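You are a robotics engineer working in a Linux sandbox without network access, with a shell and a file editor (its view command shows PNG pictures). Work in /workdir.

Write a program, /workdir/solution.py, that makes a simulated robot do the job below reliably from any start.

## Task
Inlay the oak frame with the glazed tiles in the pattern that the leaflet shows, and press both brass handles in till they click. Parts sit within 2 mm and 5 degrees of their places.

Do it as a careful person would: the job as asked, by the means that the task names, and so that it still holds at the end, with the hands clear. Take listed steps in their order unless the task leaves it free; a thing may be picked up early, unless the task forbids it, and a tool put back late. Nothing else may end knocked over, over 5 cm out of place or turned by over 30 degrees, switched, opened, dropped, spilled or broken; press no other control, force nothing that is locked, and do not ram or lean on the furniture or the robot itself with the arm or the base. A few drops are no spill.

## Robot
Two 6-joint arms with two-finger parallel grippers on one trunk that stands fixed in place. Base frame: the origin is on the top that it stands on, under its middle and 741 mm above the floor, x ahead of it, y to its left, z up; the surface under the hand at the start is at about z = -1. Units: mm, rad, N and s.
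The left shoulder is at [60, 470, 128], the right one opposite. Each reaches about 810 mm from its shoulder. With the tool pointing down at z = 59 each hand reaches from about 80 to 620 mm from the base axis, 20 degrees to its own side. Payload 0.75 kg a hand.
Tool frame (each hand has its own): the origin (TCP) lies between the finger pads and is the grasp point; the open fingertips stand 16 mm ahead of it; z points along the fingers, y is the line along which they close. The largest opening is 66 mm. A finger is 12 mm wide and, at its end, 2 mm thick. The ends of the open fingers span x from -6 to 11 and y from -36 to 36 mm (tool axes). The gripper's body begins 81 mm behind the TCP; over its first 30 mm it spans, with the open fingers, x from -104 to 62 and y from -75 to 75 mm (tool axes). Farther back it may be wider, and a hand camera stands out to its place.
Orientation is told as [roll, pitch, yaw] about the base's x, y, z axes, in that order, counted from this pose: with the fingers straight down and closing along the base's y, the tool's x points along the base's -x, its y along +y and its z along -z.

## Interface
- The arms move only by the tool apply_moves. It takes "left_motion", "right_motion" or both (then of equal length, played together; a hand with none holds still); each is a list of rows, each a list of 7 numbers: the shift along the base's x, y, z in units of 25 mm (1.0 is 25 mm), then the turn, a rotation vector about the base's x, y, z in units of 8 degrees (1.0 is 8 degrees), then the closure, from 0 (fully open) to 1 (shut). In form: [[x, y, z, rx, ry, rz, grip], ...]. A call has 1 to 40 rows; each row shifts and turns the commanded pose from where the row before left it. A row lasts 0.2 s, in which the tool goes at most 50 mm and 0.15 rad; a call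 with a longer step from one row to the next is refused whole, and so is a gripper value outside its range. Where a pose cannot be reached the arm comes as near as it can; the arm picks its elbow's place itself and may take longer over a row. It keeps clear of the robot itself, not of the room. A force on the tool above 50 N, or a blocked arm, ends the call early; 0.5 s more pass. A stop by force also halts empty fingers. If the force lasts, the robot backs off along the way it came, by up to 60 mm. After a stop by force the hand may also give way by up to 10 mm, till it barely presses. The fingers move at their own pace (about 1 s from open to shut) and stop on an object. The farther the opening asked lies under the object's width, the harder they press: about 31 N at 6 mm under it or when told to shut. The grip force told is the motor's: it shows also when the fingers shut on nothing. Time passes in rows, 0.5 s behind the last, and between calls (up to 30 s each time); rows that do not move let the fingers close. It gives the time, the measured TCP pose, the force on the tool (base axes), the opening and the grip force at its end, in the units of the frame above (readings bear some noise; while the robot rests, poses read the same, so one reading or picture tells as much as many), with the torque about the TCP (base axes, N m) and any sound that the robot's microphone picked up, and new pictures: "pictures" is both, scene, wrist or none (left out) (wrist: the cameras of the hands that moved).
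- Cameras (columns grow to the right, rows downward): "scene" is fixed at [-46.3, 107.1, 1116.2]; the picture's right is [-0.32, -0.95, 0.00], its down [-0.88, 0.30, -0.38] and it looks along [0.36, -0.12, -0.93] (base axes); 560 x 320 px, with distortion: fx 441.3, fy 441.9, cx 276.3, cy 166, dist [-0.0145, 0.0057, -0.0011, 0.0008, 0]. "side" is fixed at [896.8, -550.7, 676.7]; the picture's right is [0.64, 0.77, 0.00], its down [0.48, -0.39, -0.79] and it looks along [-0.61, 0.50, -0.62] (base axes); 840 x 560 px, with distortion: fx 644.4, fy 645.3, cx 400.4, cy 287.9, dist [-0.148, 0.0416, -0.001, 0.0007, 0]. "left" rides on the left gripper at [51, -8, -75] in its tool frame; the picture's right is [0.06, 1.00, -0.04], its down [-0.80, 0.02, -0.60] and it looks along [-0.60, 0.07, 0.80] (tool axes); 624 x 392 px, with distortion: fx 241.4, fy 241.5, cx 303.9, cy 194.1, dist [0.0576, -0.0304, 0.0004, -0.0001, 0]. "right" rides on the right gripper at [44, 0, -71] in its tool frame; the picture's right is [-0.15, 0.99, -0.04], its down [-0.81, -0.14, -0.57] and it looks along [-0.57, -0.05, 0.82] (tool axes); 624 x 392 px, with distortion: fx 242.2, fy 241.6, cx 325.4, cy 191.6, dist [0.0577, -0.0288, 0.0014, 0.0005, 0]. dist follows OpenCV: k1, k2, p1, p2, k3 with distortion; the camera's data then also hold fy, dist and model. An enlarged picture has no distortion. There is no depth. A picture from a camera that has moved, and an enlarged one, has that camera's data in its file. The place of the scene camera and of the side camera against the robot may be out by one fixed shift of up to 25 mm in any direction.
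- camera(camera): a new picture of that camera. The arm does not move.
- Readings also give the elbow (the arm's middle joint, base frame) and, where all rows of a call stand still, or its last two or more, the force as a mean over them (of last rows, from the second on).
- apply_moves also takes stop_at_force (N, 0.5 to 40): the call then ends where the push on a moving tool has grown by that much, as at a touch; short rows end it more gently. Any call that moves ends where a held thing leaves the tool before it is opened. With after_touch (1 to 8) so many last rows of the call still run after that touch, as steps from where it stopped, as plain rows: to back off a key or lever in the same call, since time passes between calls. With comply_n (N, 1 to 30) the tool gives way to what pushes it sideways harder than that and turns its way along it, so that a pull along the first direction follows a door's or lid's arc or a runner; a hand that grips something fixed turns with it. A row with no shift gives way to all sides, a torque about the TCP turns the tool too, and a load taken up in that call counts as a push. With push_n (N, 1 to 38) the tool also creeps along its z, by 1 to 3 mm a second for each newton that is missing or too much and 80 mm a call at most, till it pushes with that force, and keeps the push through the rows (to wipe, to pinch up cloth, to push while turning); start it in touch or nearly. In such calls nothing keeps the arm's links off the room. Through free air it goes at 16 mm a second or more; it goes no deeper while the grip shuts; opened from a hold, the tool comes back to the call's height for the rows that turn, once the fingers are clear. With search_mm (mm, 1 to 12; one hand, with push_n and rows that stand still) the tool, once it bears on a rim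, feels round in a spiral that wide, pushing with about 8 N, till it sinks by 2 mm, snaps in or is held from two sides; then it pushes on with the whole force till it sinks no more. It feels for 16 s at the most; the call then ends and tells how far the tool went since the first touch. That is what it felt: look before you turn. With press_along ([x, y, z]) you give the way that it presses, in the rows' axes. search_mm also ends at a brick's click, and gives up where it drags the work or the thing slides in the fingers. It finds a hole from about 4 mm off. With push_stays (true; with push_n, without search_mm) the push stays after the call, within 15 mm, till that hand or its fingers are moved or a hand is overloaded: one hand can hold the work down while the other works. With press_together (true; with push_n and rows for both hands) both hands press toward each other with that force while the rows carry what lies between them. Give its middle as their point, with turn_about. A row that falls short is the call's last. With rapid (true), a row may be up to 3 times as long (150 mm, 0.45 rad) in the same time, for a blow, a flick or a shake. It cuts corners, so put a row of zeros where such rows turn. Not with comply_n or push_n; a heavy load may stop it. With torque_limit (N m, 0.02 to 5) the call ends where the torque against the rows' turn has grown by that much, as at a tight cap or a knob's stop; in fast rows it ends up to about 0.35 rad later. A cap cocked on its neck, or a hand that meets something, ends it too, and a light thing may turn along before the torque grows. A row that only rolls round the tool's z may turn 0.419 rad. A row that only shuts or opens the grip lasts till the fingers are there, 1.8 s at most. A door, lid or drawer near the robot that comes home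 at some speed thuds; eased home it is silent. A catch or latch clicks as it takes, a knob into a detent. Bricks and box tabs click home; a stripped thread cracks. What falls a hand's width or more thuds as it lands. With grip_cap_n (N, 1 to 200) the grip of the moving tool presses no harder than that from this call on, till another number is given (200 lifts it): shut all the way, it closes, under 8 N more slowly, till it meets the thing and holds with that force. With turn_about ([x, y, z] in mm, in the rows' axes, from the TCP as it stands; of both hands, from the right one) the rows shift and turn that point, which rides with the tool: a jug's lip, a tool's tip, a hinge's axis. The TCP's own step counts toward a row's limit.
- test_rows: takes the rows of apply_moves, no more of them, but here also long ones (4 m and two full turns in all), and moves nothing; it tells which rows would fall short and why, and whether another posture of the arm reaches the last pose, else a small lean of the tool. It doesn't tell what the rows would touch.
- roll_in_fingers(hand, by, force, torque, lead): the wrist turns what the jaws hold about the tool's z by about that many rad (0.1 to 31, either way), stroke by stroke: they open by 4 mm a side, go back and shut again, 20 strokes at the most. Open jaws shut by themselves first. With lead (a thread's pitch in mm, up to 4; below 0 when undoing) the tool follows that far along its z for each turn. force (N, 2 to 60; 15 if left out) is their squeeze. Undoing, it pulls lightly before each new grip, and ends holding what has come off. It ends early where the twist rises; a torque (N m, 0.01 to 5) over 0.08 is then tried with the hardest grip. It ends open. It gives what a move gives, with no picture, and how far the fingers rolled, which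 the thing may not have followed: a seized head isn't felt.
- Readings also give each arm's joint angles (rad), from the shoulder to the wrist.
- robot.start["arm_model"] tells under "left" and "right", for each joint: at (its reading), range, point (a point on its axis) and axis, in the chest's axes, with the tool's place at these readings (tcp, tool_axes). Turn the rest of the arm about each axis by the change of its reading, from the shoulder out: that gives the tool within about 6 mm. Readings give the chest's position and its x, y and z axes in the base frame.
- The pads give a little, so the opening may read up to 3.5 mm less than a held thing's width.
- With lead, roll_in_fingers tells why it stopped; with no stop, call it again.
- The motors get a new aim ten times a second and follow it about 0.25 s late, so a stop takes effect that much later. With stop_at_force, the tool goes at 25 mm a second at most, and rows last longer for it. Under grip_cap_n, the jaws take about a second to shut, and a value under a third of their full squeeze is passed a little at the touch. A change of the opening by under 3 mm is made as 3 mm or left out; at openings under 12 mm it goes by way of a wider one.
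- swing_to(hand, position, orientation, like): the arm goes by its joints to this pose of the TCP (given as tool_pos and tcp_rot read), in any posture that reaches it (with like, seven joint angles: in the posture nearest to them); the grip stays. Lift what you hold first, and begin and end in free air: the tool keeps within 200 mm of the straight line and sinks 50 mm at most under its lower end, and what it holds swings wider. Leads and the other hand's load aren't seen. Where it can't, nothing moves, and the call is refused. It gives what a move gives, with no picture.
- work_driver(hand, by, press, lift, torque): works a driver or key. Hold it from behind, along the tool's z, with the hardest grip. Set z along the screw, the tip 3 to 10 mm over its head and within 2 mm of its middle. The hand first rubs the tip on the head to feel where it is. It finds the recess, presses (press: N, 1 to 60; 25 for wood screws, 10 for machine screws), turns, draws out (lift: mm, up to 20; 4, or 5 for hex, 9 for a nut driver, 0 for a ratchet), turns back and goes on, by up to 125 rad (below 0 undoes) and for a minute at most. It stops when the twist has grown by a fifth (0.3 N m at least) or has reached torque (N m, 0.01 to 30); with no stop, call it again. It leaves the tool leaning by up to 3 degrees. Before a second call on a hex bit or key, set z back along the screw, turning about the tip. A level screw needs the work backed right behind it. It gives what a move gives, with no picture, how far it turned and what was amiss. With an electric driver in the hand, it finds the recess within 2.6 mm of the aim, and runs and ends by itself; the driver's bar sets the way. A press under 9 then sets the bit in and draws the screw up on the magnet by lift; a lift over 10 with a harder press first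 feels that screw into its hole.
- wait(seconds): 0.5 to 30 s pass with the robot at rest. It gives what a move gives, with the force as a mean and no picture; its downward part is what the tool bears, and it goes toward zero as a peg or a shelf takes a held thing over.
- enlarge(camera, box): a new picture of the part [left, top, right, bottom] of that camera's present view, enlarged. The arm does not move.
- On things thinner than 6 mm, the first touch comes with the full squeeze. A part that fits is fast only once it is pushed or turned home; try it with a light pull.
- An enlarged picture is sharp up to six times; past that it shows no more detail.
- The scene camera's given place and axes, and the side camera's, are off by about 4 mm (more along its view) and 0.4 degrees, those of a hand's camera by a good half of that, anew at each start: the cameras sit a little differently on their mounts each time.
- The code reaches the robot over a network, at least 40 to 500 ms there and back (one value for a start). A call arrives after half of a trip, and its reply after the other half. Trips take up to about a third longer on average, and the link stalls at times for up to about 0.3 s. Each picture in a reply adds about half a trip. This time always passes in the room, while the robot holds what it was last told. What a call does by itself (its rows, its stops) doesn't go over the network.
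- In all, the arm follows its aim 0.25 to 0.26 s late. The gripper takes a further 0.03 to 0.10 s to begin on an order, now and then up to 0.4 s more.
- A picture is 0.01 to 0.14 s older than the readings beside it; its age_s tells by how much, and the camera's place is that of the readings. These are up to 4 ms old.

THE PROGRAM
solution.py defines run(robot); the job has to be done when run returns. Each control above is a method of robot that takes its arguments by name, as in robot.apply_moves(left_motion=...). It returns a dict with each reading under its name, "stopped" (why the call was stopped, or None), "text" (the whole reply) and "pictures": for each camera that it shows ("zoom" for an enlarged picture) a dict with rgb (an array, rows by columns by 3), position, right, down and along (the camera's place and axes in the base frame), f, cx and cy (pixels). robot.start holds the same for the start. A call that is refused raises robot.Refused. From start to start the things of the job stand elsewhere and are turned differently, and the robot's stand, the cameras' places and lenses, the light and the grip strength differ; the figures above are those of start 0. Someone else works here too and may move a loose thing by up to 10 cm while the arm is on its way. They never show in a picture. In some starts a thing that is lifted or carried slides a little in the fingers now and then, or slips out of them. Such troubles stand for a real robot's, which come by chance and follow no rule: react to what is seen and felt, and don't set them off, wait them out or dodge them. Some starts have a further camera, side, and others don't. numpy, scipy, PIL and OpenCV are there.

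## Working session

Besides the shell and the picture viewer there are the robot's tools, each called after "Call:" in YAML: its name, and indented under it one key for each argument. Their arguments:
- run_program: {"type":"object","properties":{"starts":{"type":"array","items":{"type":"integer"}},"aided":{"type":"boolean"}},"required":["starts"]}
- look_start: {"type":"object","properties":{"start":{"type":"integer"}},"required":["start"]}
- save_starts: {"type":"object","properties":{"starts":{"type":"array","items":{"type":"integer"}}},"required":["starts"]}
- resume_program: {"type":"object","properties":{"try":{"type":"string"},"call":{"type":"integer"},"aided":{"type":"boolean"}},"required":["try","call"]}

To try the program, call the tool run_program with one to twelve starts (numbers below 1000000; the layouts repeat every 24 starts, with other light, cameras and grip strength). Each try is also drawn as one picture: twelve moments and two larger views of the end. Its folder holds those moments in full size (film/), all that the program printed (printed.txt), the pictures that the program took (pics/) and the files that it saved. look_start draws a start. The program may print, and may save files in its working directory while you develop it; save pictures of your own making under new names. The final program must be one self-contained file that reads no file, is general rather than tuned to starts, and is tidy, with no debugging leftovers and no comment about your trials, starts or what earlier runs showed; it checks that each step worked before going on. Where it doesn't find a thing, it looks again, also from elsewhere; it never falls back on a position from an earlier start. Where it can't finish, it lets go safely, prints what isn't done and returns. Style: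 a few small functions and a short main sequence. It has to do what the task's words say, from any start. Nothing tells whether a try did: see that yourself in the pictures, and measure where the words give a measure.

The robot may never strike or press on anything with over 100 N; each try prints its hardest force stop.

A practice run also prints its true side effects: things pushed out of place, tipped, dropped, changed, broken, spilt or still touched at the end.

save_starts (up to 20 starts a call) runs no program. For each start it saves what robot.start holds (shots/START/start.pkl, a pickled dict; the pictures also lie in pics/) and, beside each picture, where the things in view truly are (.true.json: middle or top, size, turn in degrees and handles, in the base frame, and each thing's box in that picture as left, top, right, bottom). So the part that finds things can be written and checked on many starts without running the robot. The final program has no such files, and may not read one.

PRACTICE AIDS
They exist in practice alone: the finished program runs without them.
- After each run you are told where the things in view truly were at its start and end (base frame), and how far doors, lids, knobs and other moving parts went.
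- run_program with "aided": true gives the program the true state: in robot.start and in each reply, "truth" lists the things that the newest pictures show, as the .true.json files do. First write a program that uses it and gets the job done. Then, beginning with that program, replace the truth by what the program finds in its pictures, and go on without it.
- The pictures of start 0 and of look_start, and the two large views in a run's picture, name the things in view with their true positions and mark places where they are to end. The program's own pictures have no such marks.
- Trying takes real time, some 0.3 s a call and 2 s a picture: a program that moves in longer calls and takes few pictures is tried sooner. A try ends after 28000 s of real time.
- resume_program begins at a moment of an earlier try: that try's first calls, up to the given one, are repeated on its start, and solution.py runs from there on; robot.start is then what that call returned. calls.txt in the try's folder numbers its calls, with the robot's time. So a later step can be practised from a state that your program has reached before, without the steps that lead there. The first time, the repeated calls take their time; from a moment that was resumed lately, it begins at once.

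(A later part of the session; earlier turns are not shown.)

```bash
cd /workdir && cat src/00* src/10* src/20*
```

```text
"""Inlay the oak frame with the glazed tiles and press both brass handles in.

Lengths are in mm, angles in rad, poses are 4 x 4 matrices in the base frame.
"""
from collections import namedtuple
from copy import copy
from itertools import chain, islice, product

import cv2
import numpy as np
from scipy.optimize import least_squares
from scipy.spatial import ConvexHull
from scipy.spatial.transform import Rotation

X, Y, Z = np.eye(3)
DEG = np.pi / 180
inv, norm = np.linalg.inv, np.linalg.norm


class Trouble(Exception):
    """A step did not work out."""


# ---------------------------------------------------------------- poses

def pose(shift=(0, 0, 0), turn=(0, 0, 0)):
    """Pose from a shift and a rotation vector."""
    result = np.eye(4)
    result[:3, :3] = cv2.Rodrigues(np.array(turn, float))[0]
    result[:3, 3] = shift
    return result


def turned(turn):
    return pose(turn=turn)


def yawed(degrees):
    return turned(degrees * DEG * Z)


def carry(by, points):
    return np.asarray(points, float) @ by[:3, :3].T + by[:3, 3]


def moved(start, change):
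    """The pose shifted by change[:3] and turned about its own origin by change[3:]."""
    result = turned(change[3:]) @ start
    result[:3, 3] = start[:3, 3] + change[:3]
    return result


def between(start, end):
    """The change, as `moved` takes it, that leads from one pose to the other."""
    turn = Rotation.from_matrix(end[:3, :3] @ start[:3, :3].T).as_rotvec()
    return np.concatenate([end[:3, 3] - start[:3, 3], turn])


def raised(start, height):
    return pose(height * Z) @ start


def heading(vector):
    return np.arctan2(vector[1], vector[0])


def unit(vectors):
    return vectors / np.maximum(norm(vectors, axis=-1, keepdims=True), 1e-9)


def grid(*axes):
    return np.array(list(product(*axes)), float)


DOWN = turned(np.pi * Y)
# ---------------------------------------------------------------- the kit's shapes

PITCH = 76.0                                    # diagonal of a square pocket
INNER, OUTER = (113.1, 75.2), (147.0, 88.7)     # half sizes of the frame's rim
RIM, BOARD = 8.9, 9.1                           # rim over the frame's floor, floor over the mat
HOLE = (133.0, 35.0)
RIB = np.array([(-0.9, 0), (-0.9, 3.1), (0, 4.6), (0.9, 3.1), (0.9, 0)])     # cross section
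THICK = 13.0                                    # of a tile
TUBE, BAR, PIN = 4.35, 28.2, 8.0                # a handle's radius, bar over collars, pin length
TIP = np.array([3.3, 0.0, 16])                  # middle of the fingertips in the tool frame


def line(start, end, spacing=3.0, margin=2.0):
    """Samples of a straight edge: rows of point and direction."""
    start, end = np.array(start, float), np.array(end, float)
    length, way = norm(end - start), unit(end - start)
    steps = np.linspace(margin, length - margin, max(2, int(length / spacing)))
    return np.c_[start + np.outer(steps, way), np.tile(way, (len(steps), 1))]


def ring(centre, radius, count=16):
    """Samples of a level circle."""
    angles = np.linspace(0, 2 * np.pi, count, endpoint=False)
    spokes = np.c_[np.cos(angles), np.sin(angles), 0 * angles]
    return np.c_[centre + radius * spokes, np.cross(Z, spokes)]


def sides(outline):
    """Start, end and outward normal of each side of an anticlockwise outline."""
    points = np.c_[outline, np.zeros(len(outline))]
    return [(a, b, np.cross(unit(b - a), Z)) for a, b in zip(points, np.roll(points, -1, 0))]


def rectangle(half):
    return np.array([(1, 1), (-1, 1), (-1, -1), (1, -1)]) * np.array(half, float)


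def pinches(spots, depth=0.0):
    """Tool poses, widths and costs of grasps that come down each spot's z, `depth` past it, and close along its y."""
    grasps = [(at @ turned(lean * DEG * Y) @ yawed(flip) @ DOWN @ pose(depth * Z - TIP), width, cost + (lean / 15) ** 2)
              for (at, width, cost), lean, flip in product(spots, range(-32, 33, 8), (0, 180))]
    return map(np.array, zip(*grasps))


class Shape:
    """A body made of convex pieces, each given by its corners."""
    twins = [yawed(0), yawed(180)]      # turns that leave it as it was
    attitudes = [np.eye(4)], []         # how it lies as a rule, and how else it may
    sides = []

    def __init__(self, *pieces):
        self.pieces, self.corners = pieces, np.vstack(pieces)
        self.middle = self.corners.mean(0)
        self.planes = [np.unique(ConvexHull(piece).equations.round(5), axis=0).T for piece in pieces]

    def tipped(self, degrees):
        """Its attitudes when tipped up so far on each of its sides."""
        return [turned(degrees * DEG * np.cross(Z, out)) for _, _, out in self.sides]

    def distance(self, points):
        return np.min([(points @ planes[:3] + planes[3]).max(-1) for planes in self.planes], axis=0)

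    def hides(self, points, eye):
        """Which of the points the body keeps from the eye."""
        hidden = False
        for planes in self.planes:
            outside, nearing = points @ planes[:3] + planes[3] - 0.4, unit(points - eye) @ planes[:3] + 1e-9
            enter = np.where(nearing > 0, outside / nearing, 3).max(1)
            hidden |= enter < np.where(nearing < 0, outside / nearing, 999).min(1)
        return hidden


class Prism(Shape):
    """An upright body on an anticlockwise outline, maybe on a foot and with a bevel round its top."""

    def __init__(self, outline, bottom, top, spacing=3.0, foot=0.0, bevel=0.0):
        super().__init__(np.array([(*corner, height) for corner in outline for height in (bottom, top)]))
        self.sides, self.bottom, self.top = sides(outline), bottom, top
        self.core = np.array([0.6 * top * Z + share * a for a, _, _ in self.sides for share in np.linspace(0.15, 0.78, 8)])
        low, high = bottom + foot, top - bevel
        self.rims = []                  # for each side: upper edge, lower edge, both as one double edge
        for a, b, out in self.sides:
            rim = np.pad(line(a - out * bevel / 2, b - out * bevel / 2, spacing, 2.5), ((0, 0), (0, 1)))
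            self.rims.append([rim + (0, 0, z, 0, 0, 0, drop) for z, drop in ((high, 0), (low, 0), (high, low - high))])

    def edges(self, eye):
        """Samples of the edges seen from the eye. A side that looks narrow gives a double edge."""
        facing = [(eye - a) @ out / norm(eye) for a, _, out in self.sides]
        result = [np.zeros((0, 7))]
        for index, (upper, lower, double) in enumerate(self.rims):
            if facing[index] > 0:
                result += [upper, lower] if facing[index] > 0.45 else [double]
            else:
                result += [upper] * int(eye[2] > self.top) + [lower] * int(eye[2] < self.bottom)
            if facing[index] * facing[index - 1] < 0:
                corner = self.sides[index][0] - unit(self.sides[index][0])
                heights = np.linspace(self.bottom + 4, self.top - 2, int(8 - 8 * unit(eye)[2] ** 2))
                result.append([*corner, *Z, 0] + np.outer(heights, np.eye(7)[2]))
        return np.vstack(result)


class TileShape(Prism):
    """A tile; its origin is on its underside, midway between the places where it is gripped.

    A triangle has its long side along x and its right angle toward +y.
    """
    sure = 0.87                         # the score from which a sighting is beyond doubt
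    depth = 6.2                         # how far the fingertips reach down its sides
    play = 0.4, 0.4, 0.4, 0.15 * DEG, 0.15 * DEG, 0.4 * DEG         # doubt about its pose in the fingers

    def __init__(self, name, width, turns):
        tall = width + 1.2              # a triangle's height with its cut corner
        triangle = np.array([(tall, 0), (0, tall), (-tall, 0)]) - (0, width / 2)
        super().__init__(rectangle([width / 2] * 2) if turns == 4 else triangle, 0, THICK, width / 20, 2.2, 0.4)
        self.name, self.twins = name, [yawed(yaw) for yaw in range(0, 360, 360 // turns)]
        leaning = [turned(35 * DEG * yawed(yaw)[:3, 0]) for yaw in range(0, 360 // turns, 45)]
        self.attitudes = [np.eye(4)], leaning + self.tipped(90)
        spots = [(raised(twin, THICK - self.depth), width, 0) for twin in self.twins[:2]]
        for a, b, out in self.sides:
            at = np.eye(4)
            at[:3] = np.c_[unit(a - b), Z, -out, self.middle + ((a - self.middle) @ out - 11) * out]
            spots.append((at, THICK, 0))
        self.grasps, self.widths, self.costs = pinches(spots)


class HandleShape(Shape):
    """A handle; its origin is midway between the collars' undersides, x runs along the bar, z up."""
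    name, sure, depth, play = "handle", 1.15, 7.0, np.repeat([1.0, 1.5 * DEG], 3)
    attitudes = [turned(95 * DEG * X)], [turned(roll * DEG * X) for roll in (0, 25, 50, 72, 120)]

    def __init__(self):
        tube = (-TUBE, TUBE)
        super().__init__(grid((-34, 34), tube, tube) + BAR * Z,
                         *[grid(tube, tube, (-PIN, BAR)) + x * X for x in (-35, 35)])
        bend = np.linspace(0.1, 1.47, 6)
        half = np.vstack([line((0, 0, BAR), (24, 0, BAR), 2.4, 1.2), line((35, 0, 6), (35, 0, 17), 2, 1),
                          [(24 + 11 * np.sin(a), 0, 17 + 11 * np.cos(a), np.cos(a), 0, -np.sin(a)) for a in bend],
                          line((35, 0, -1), (35, 0, -5.5), 1, 0)])
        self.spine = np.vstack([half, half * (-1, 1, 1, -1, 1, 1)])
        self.radii = np.where(self.spine[:, 2:3] > 0, TUBE, 2.95)
        self.discs = [(np.array((x, 0, z)), ring((x, 0, z), radius, count), face) for x in (-35, 35)
                      for z, radius, count, face in ((0, 6.5, 14, -1), (3, 6.5, 14, 1), (-PIN, 1.7, 5, -1))]
        self.corners = np.vstack([self.edges(1000 * way)[::2, :3] for way in (Y, Z, Y - Z, -Y - Z)])
        self.core = self.spine[self.spine[:, 2] > 0, :3]
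        spots = [(pose((x, 0, BAR), roll * DEG * X), abs(x) / 7) for x in (0, -14, 14) for roll in range(-144, 145, 16)]
        spots += [(pose((x, 0, 10.3), 90 * DEG * Y) @ turned((side + roll) * DEG * X), 6 + abs(roll) / 4)
                  for x, side, roll in product((-35, 35), (-90, 90), (-16, 0, 16))]
        self.grasps, self.widths, self.costs = pinches([(at, 2 * TUBE, cost) for at, cost in spots], self.depth)

    def edges(self, eye):
        aside = self.radii * unit(np.cross(self.spine[:, 3:], eye - self.spine[:, :3]))
        result = [self.spine + side * np.c_[aside, 0 * aside] for side in (-1, 1)]
        for centre, rim, face in self.discs:
            sight = eye - centre
            result.append(rim[((rim[:, :3] - centre) @ sight > 0) != (face * sight[2] > 0)])
        result, spine = np.vstack(result), self.spine[:, :3] - eye
        passing = (spine ** 2).sum(1) - (unit(result[:, :3] - eye) @ spine.T) ** 2
        return result[(passing > 0.7 * self.radii.T ** 2).all(1)]


class FrameShape(Shape):
    """The frame; its origin is the middle of its floor, x runs along its length."""

    def __init__(self):
        inner, outer = sides(rectangle(INNER)), sides(rectangle(OUTER))
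        super().__init__(Prism(rectangle(INNER), -BOARD, 0).corners,
                         *[np.array([corner + z * Z for corner in (*within[:2], *without[:2]) for z in (-BOARD, RIM)])
                           for within, without in zip(inner, outer)])
        self.rim = np.vstack([ring((x, y, RIM), 3.35) for x, y in rectangle(HOLE)]
                             + [line(a + RIM * Z, b + RIM * Z) for a, b, _ in inner + outer])
        self.ribs = [(line(a, b, 5, 6), out) for centre in grid((-1, 0, 1), (-0.5, 0.5))
                     for a, b, out in sides(PITCH * (centre + [(0.5, 0), (0, 0.5), (-0.5, 0), (0, -0.5)]))]
        self.core = grid((-123, 123), range(-80, 81, 10), [RIM])

    def edges(self, eye):
        ribs = []
        for rib, out in self.ribs:
            across = RIB @ (1, (rib[0, :3] - eye) @ out / eye[2])
            ribs += [rib + [*(side * out + height * Z), 0, 0, 0] for side, height in RIB[[across.argmin(), across.argmax()]]]
        ribs = np.vstack(ribs)
        sight = eye - ribs[:, :3]
        at_rim = ribs[:, :2] + sight[:, :2] * (RIM - ribs[:, 2:3]) / sight[:, 2:]
        return np.vstack([self.rim, ribs[(abs(at_rim) + 1 < INNER).all(1)]])


FRAME, HANDLE = FrameShape(), HandleShape()
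SQUARE = TileShape("square", 50, 4)
LARGE = TileShape("large triangle", 32.4, 1)
SMALL = TileShape("small triangle", 21.4, 1)
STRIP = Prism(rectangle((48, 11)), 0, 7.6)      # a handle's wooden holder
MAT = Prism(rectangle((450, 150)), -12, 0, 8)
TABLE = Shape(grid((-2000, 2000), (-2000, 2000), (-500, MAT.bottom)))
LEAFLET = Prism(rectangle((210.5, 150)) + (0, 150), -0.1, 0, 8)
EASEL = Shape(grid((-212, 212), (0, 302), (-200, 0)))       # the leaflet with what is behind it
TRUNK = Shape(*[grid((-140, 163), (y - 103, y + 103), (-20, 80)) for y in (-470, 470)],
              *[Prism(ring((x, y, 0), radius, 8)[:, :2], -20, top).corners for x, y, radius, top in [
                  (0, 0, 60, 75), (0, 0, 30, 250), (60, -470, 78, 200), (60, 470, 78, 200)]])


def facing(x, y, way, z=0):
    return pose((x, y, z), (heading(way) - np.pi / 2) * Z)


SIGNS = list(product((-1, 1), (-1, 1)))
STEPS = [       # the leaflet's steps in their order: colour, shape and places in the frame
    ("red", SQUARE, [facing(38 * x, 0, (1, 1)) for x in (-1, 1)]),
    ("yellow", SQUARE, [facing(0, 38 * y, (1, 1)) for y in (-1, 1)]),
    ("teal", SQUARE, [facing(76 * x, 38 * y, (1, 1)) for x, y in SIGNS]),
    ("white", LARGE, [facing(38 * x, 58 * y, (0, -y)) for x, y in SIGNS]),
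    ("yellow", LARGE, [facing(96 * x, 0, (-x, 0)) for x in (-1, 1)]),
    ("red", SMALL, [facing(103.8 * x, 65.8 * y, (x, y)) for x, y in SIGNS]),
    ("brass", HANDLE, [facing(HOLE[0] * x, 0, (x, 0), RIM) for x in (-1, 1)]),
]
# ---------------------------------------------------------------- fitting shapes to pictures

WAYS = 12       # edge directions told apart in the rough search


def camera_pose(picture):
    axes = np.array([picture["right"], picture["down"], picture["along"]]).T
    return pose(picture["position"], Rotation.from_matrix(axes).as_rotvec())


def toned(colours):
    """The colours weighted so that hue counts more than shade."""
    return colours - 0.45 * colours.mean(-1, keepdims=True)


def gradients(tones):
    """The products xx, yy and xy of a picture's slopes."""
    dx, dy = (cv2.Sobel(tones, cv2.CV_32F, *order) / 8 for order in ((1, 0), (0, 1)))
    return np.array([(dx * dx).sum(2), (dy * dy).sum(2), (dx * dy).sum(2)])


class View:
    """An undistorted picture, where it was taken from, and which pixels are of use."""

    def __init__(self, picture, camera):
        self.rgb, self.camera = picture["rgb"], camera
        self.f, self.centre = picture["f"], np.array([picture["cx"], picture["cy"]]) - 0.5
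        self.size = np.array(self.rgb.shape[1::-1])
        self.values = cv2.GaussianBlur((np.uint16(self.rgb) + 20) * 200, (0, 0), 0.8)
        self.clear = np.zeros(self.rgb.shape[:2], np.uint8)
        self.clear[3:-3, 3:-3] = 1
        self.blockers = []              # things that may stand in front of what is fitted
        self.known = []                 # things that a search is to pass over

    def pixels(self, points):
        local = carry(inv(self.camera), points)
        return self.centre + self.f * local[..., :2] / np.maximum(local[..., 2:], 1)

    def ground(self, pixels, height):
        """Where the pixels' rays meet the level plane at this height."""
        flat = (np.atleast_2d(pixels) - self.centre) / self.f
        rays = np.c_[flat, np.ones(len(flat))] @ self.camera[:3, :3].T
        eye = self.camera[:3, 3]
        return eye + rays * (height - eye[2]) / np.minimum(rays[:, 2:], -1e-3)

    def crop(self, point, radius):
        """The part of the view round a point."""
        pixels = self.pixels(point + radius * grid((-1, 1), (-1, 1), [0]) @ self.camera[:3, :3].T)
        left, top = np.clip(pixels.min(0), 0, self.size - 20).astype(int)
        right, bottom = np.clip(pixels.max(0), (left + 20, top + 20), self.size).astype(int)
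        cx, cy = self.centre + 0.5 - (left, top)
        part = View({"rgb": self.rgb[top:bottom, left:right], "f": self.f, "cx": cx, "cy": cy}, self.camera)
        part.clear &= self.clear[top:bottom, left:right]
        part.known = self.known
        return part

    def halved(self):
        cx, cy = (self.centre + 0.5) / 2
        rgb, clear = (cv2.resize(image, None, fx=0.5, fy=0.5) for image in (self.rgb, self.clear))
        small = View({"rgb": rgb, "f": self.f / 2, "cx": cx, "cy": cy}, self.camera)
        small.clear, small.known = clear, self.known
        return small

    def cover(self, pieces, margin=0):
        """Mask of the convex hulls of these sets of points, widened by so many pixels."""
        mask = np.zeros_like(self.clear)
        for points in pieces:
            cv2.fillConvexPoly(mask, cv2.convexHull(np.int32(self.pixels(points).clip(-9999, 9999).round())), 1)
        return cv2.dilate(mask, np.ones((2 * margin + 1,) * 2))

    def unknown(self):
        """Mask of the clear pixels that no known thing accounts for; on a tile's top there may be something new."""
        bodies = self.cover(carry(thing.place, piece) for thing in self.known for piece in thing.shape.pieces)
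        tops = self.cover(thing.core for thing in self.known if thing.shape is not HANDLE)
        return self.clear & ~cv2.dilate(bodies & ~tops, np.ones((7, 7)))

    def sample(self, image, pixels):
        columns, rows = np.clip(pixels, 0, self.size - 1).astype(int).T
        return image[rows, columns]

    def tones_at(self, points):
        return toned(np.log(self.sample(self.values, self.pixels(points))))

    def change(self, other, points):
        """How much the tone at each point differs from that in the other view."""
        return norm(self.tones_at(points) - other.tones_at(points), axis=1)

    def tint(self, points):
        """The colour where these points have least glare, as logs of red over green and green over blue."""
        tints = sorted([np.zeros(2), *-np.diff(self.tones_at(points))[self.sample(self.clear, self.pixels(points)) > 0]], key=norm)
        return np.median(tints[len(tints) * 2 // 3:], axis=0)

    def outline(self, shape, place):
        """The shape's edges in this view: points, pixels, normals, and pixels of a second edge close by."""
        edges = shape.edges(carry(inv(place), self.camera[:3, 3]))
        points = carry(place, edges[:, :3])
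        pixels = self.pixels(points)
        along = unit(self.pixels(points + 0.1 * edges[:, 3:6] @ place[:3, :3].T) - pixels)
        seconds = self.pixels(points + np.outer(edges[:, 6:].sum(1), place[:3, 2]))
        seen = self.sample(self.clear, pixels) > 0
        for thing in self.blockers:
            back = inv(thing.place)
            seen &= ~thing.shape.hides(carry(back, points), carry(back, self.camera[:3, 3])) & (thing.distance(points) > 2.9)
        return points[seen], pixels[seen], along[seen, ::-1] * (1, -1), seconds[seen]

    def slopes(self, pixels, normals, steps):
        """How fast the picture's tones and its plain values change at these steps along each normal."""
        profile = 0.0
        for aside in range(-2, 3):
            starts = pixels + aside * normals[:, ::-1] * (1, -1)
            spots = (starts[:, None] + steps[:, None] * normals[:, None]).astype(np.float32)
            profile = profile + cv2.remap(self.values, spots, None, cv2.INTER_LINEAR, borderMode=cv2.BORDER_REPLICATE)
        return [norm(tones[:, 2:] - tones[:, :-2], axis=2) for tones in map(toned, (np.log(profile), profile))]

    def edge_offsets(self, pixels, normals, seconds, reach):
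        """How far along each normal the picture has an edge, and how strong that is."""
        steps = np.arange(-np.ceil(reach) - 1, np.ceil(reach) + 1.1, 0.5)
        strength, slope = self.slopes(pixels, normals, steps)
        second = cv2.dilate(self.slopes(seconds, normals, steps)[0], np.ones((1, 7)))[:, 1:-1]
        before, here, after = slope[:, :-2], slope[:, 1:-1], slope[:, 2:]
        places = steps[2:-2] + 0.25 * (before - after) / np.minimum(before - 2 * here + after, -1e-6)
        peaks = strength[:, 1:-1] * (here >= before) * (here > after)
        best = np.arange(len(peaks)), (peaks * second * np.exp(-4 * (steps[2:-2] / reach) ** 2)).argmax(1)
        return places[best].clip(-2 * reach, 2 * reach), peaks[best]

    def edge_maps(self, shrink):
        """For each edge direction, how near such an edge is, in the picture shrunk so much."""
        values, unknown = (cv2.resize(image, None, fx=1 / shrink, fy=1 / shrink, interpolation=cv2.INTER_AREA)
                           for image in (self.values, 255 * self.unknown()))
        (xx, yy, xy), hidden = gradients(toned(np.log(values))), unknown < 253
        maps = []
        for angle in np.arange(WAYS) * np.pi / WAYS:
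            across = abs(xx * np.cos(angle) ** 2 + yy * np.sin(angle) ** 2 + xy * np.sin(2 * angle))
            strength = np.sqrt(across) - 2 * np.sqrt(abs(xx + yy - across)) - 0.005
            strength = np.tanh(np.maximum(strength, 0) / 0.06).astype(np.float32)
            maps.append(np.where(hidden, 0.2, cv2.GaussianBlur(strength * ~hidden, (0, 0), 1.0)))
        return np.array(maps)


def fit(views, shape, place, reach=3.0, spread=(10.0, 10 * DEG), prior=None):
    """Pull the shape's edges onto the pictures' edges, starting within `reach` mm.

    `spread` tells how far the pose may be from the prior, in shift and turn or for each of
    the six ways. Gives the pose and the share of the edges found, in the direction where it is least.
    """
    prior = place if prior is None else prior
    hold = np.diag(np.repeat(spread, 6 // len(spread)) ** -2.0)
    for narrowing in (0, 0.2, 0.4, 0.6, 0.8, 1, 1):
        rows = [np.zeros((0, 11))]
        for view in views:
            points, pixels, normals, seconds = view.outline(shape, place)
            if len(points):
                depth = carry(inv(view.camera), points)[:, 2:]
                pull = np.c_[view.f * normals, -(normals * (pixels - view.centre)).sum(1)]
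                pull = pull / depth @ view.camera[:3, :3].T
                wide, narrow = np.maximum(2, np.array([reach, 1.1]) * view.f / np.median(depth))
                span = wide * (narrow / wide) ** narrowing
                offsets, strengths = view.edge_offsets(pixels, normals, seconds, span)
                trust = np.minimum(1, strengths / max(0.04, 0.2 * np.quantile(strengths, 0.75))) ** 2
                rows.append(np.c_[np.c_[pull, np.cross(points - place[:3, 3], pull), offsets] / narrow,
                                  trust, np.full(len(trust), span / narrow), normals])
        rows = np.vstack(rows)
        if len(rows) < 12:
            return place, 0.0
        slopes, (offsets, trust, spans), normals, change = rows[:, :6], rows[:, 6:9].T, rows[:, 9:], np.zeros(6)
        back = hold @ between(place, prior)
        for scales in np.outer(np.geomspace(1, 0.25, 7), spans):
            weighted = slopes.T * trust / (1 + ((offsets - slopes @ change) / scales) ** 2) / (2 * scales) ** 2
            change = np.linalg.solve(weighted @ slopes + hold, weighted @ offsets + back)
        place = moved(place, change)
    found = normals.T * trust * (abs(offsets - slopes @ change) < 0.5) @ normals
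    return place, np.linalg.eigvals(found @ inv(normals.T @ normals + 0.5 * np.eye(2))).real.min()


def search(view, shape, guesses, radius, grain=1.5, count=4):
    """Slide each guessed pose sideways by up to `radius` mm; gives the best few."""
    if not guesses:
        return []
    depth = carry(inv(view.camera), guesses[0][:3, 3])[2]
    shrink = max(1.0, grain * view.f / depth)
    span = int(radius * view.f / depth / shrink) + 1
    maps = np.pad(view.edge_maps(shrink), ((0, 0), (span, span + 1), (span, span + 1)), constant_values=0.2)
    windows = np.lib.stride_tricks.sliding_window_view(maps, (2 * span + 1,) * 2, axis=(1, 2))
    results = []
    for guess in guesses:
        _, pixels, normals, _ = view.outline(shape, guess)
        if len(pixels) >= 12:
            ways = np.round(heading(normals.T) * WAYS / np.pi).astype(int) % WAYS
            columns, rows = ((pixels + 0.5) / shrink).astype(int).T
            thin = slice(None, None, 1 + len(ways) // 150)
            scores = windows[ways[thin], rows[thin], columns[thin]].mean(0)
            row, column = np.unravel_index(scores.argmax(), scores.shape)
            results.append((scores.max(), guess, np.array([column - span, row - span]) * shrink))
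    return [pose(view.ground(view.pixels(guess[:3, 3]) + slide, guess[2, 3])[0] - guess[:3, 3]) @ guess
            for _, guess, slide in sorted(results, key=lambda result: -result[0])[:count]]


def best_fit(views, shape, guesses, **options):
    fits = [fit(views, shape, guess, **options) for guess in guesses]
    return max(fits, key=lambda result: result[1], default=(None, 0.0))


def track(views, shape, place, spread):
    """Fit a part that should be near this place; gives its pose and whether it has plainly shifted."""
    near, found = fit(views, shape, place, 3, spread)
    free, better = fit(views, shape, place, 6, (5, 10 * DEG))
    if max(found, better) < 0.7 and shape is HANDLE:
        guesses = [place @ pose(spot, turn) @ pose(-spot)
                   for spot, turn in product(grid((-35, 35), [0], [14]), 10 * DEG * np.array([X, -X, Z, -Z]))]
        free, better = best_fit(views, shape, [place] + guesses, reach=6, spread=(5, 10 * DEG))
    print('      track', round(found, 2), round(better, 2), d6(near, free)) #DEV
    if max(found, better) < 0.4:
        raise Trouble(f"the {shape.name} was lost from sight")
    return (free, True) if better > found + (0.04 if shape is HANDLE else 0.2) else (near, False)


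class Camera:
    """One of the robot's cameras; all its pictures are taken enlarged, so without distortion."""

    def __init__(self, robot, name):
        self.robot, self.name = robot, name
        self.whole = robot.camera(camera=name)["pictures"][name]

    def enlarge(self, middle, half):
        box = np.r_[middle - half, middle + half].round().tolist()
        return self.robot.enlarge(camera=self.name, box=box)["pictures"]["zoom"]

    def look(self, camera, points=None, margin=0.0):
        """A view from the pose `camera` that takes in the points, or else all there is."""
        whole = View(self.whole, camera)
        middle, half = whole.size / 2, whole.size / 2
        if points is not None:
            around = np.reshape(points, (-1, 1, 3)) + margin * np.vstack([np.eye(3), -np.eye(3)])
            pixels = np.clip(whole.pixels(around.reshape(-1, 3)), 0, whole.size)
            half = half * np.clip((np.ptp(pixels, axis=0) / whole.size).max(), 1 / 6, 1)
            middle = np.clip((pixels.min(0) + pixels.max(0)) / 2, half, whole.size - half)
        return View(self.enlarge(middle, half), camera)

    def scan(self, camera, parts):
        """One large view, put together from parts x parts enlarged pictures."""
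        size = np.array(self.whole["rgb"].shape[1::-1])
        rough, half = self.enlarge(size / 2, size / 2), 0.53 * size / parts
        whole = {key: parts * rough[key] for key in ("f", "cx", "cy")}
        whole["rgb"] = cv2.resize(rough["rgb"], None, fx=parts, fy=parts)
        for middle in grid(*np.linspace(half, size - half, parts).T):
            piece = self.enlarge(middle, half)
            scale = whole["f"] / piece["f"]
            shift = [whole[key] - 0.5 - scale * (piece[key] - 0.5) for key in ("cx", "cy")]
            piece = cv2.cvtColor(piece["rgb"], cv2.COLOR_RGB2RGBA)
            piece = cv2.warpAffine(piece, np.c_[scale * np.eye(2), shift], whole["rgb"].shape[1::-1])
            inside = piece[..., 3] == 255
            gain = np.median((whole["rgb"][inside] + 1.0) / (piece[inside, :3] + 1.0), axis=0)
            whole["rgb"][inside] = np.minimum(gain * piece[inside, :3], 255)
        return View(whole, camera)
```

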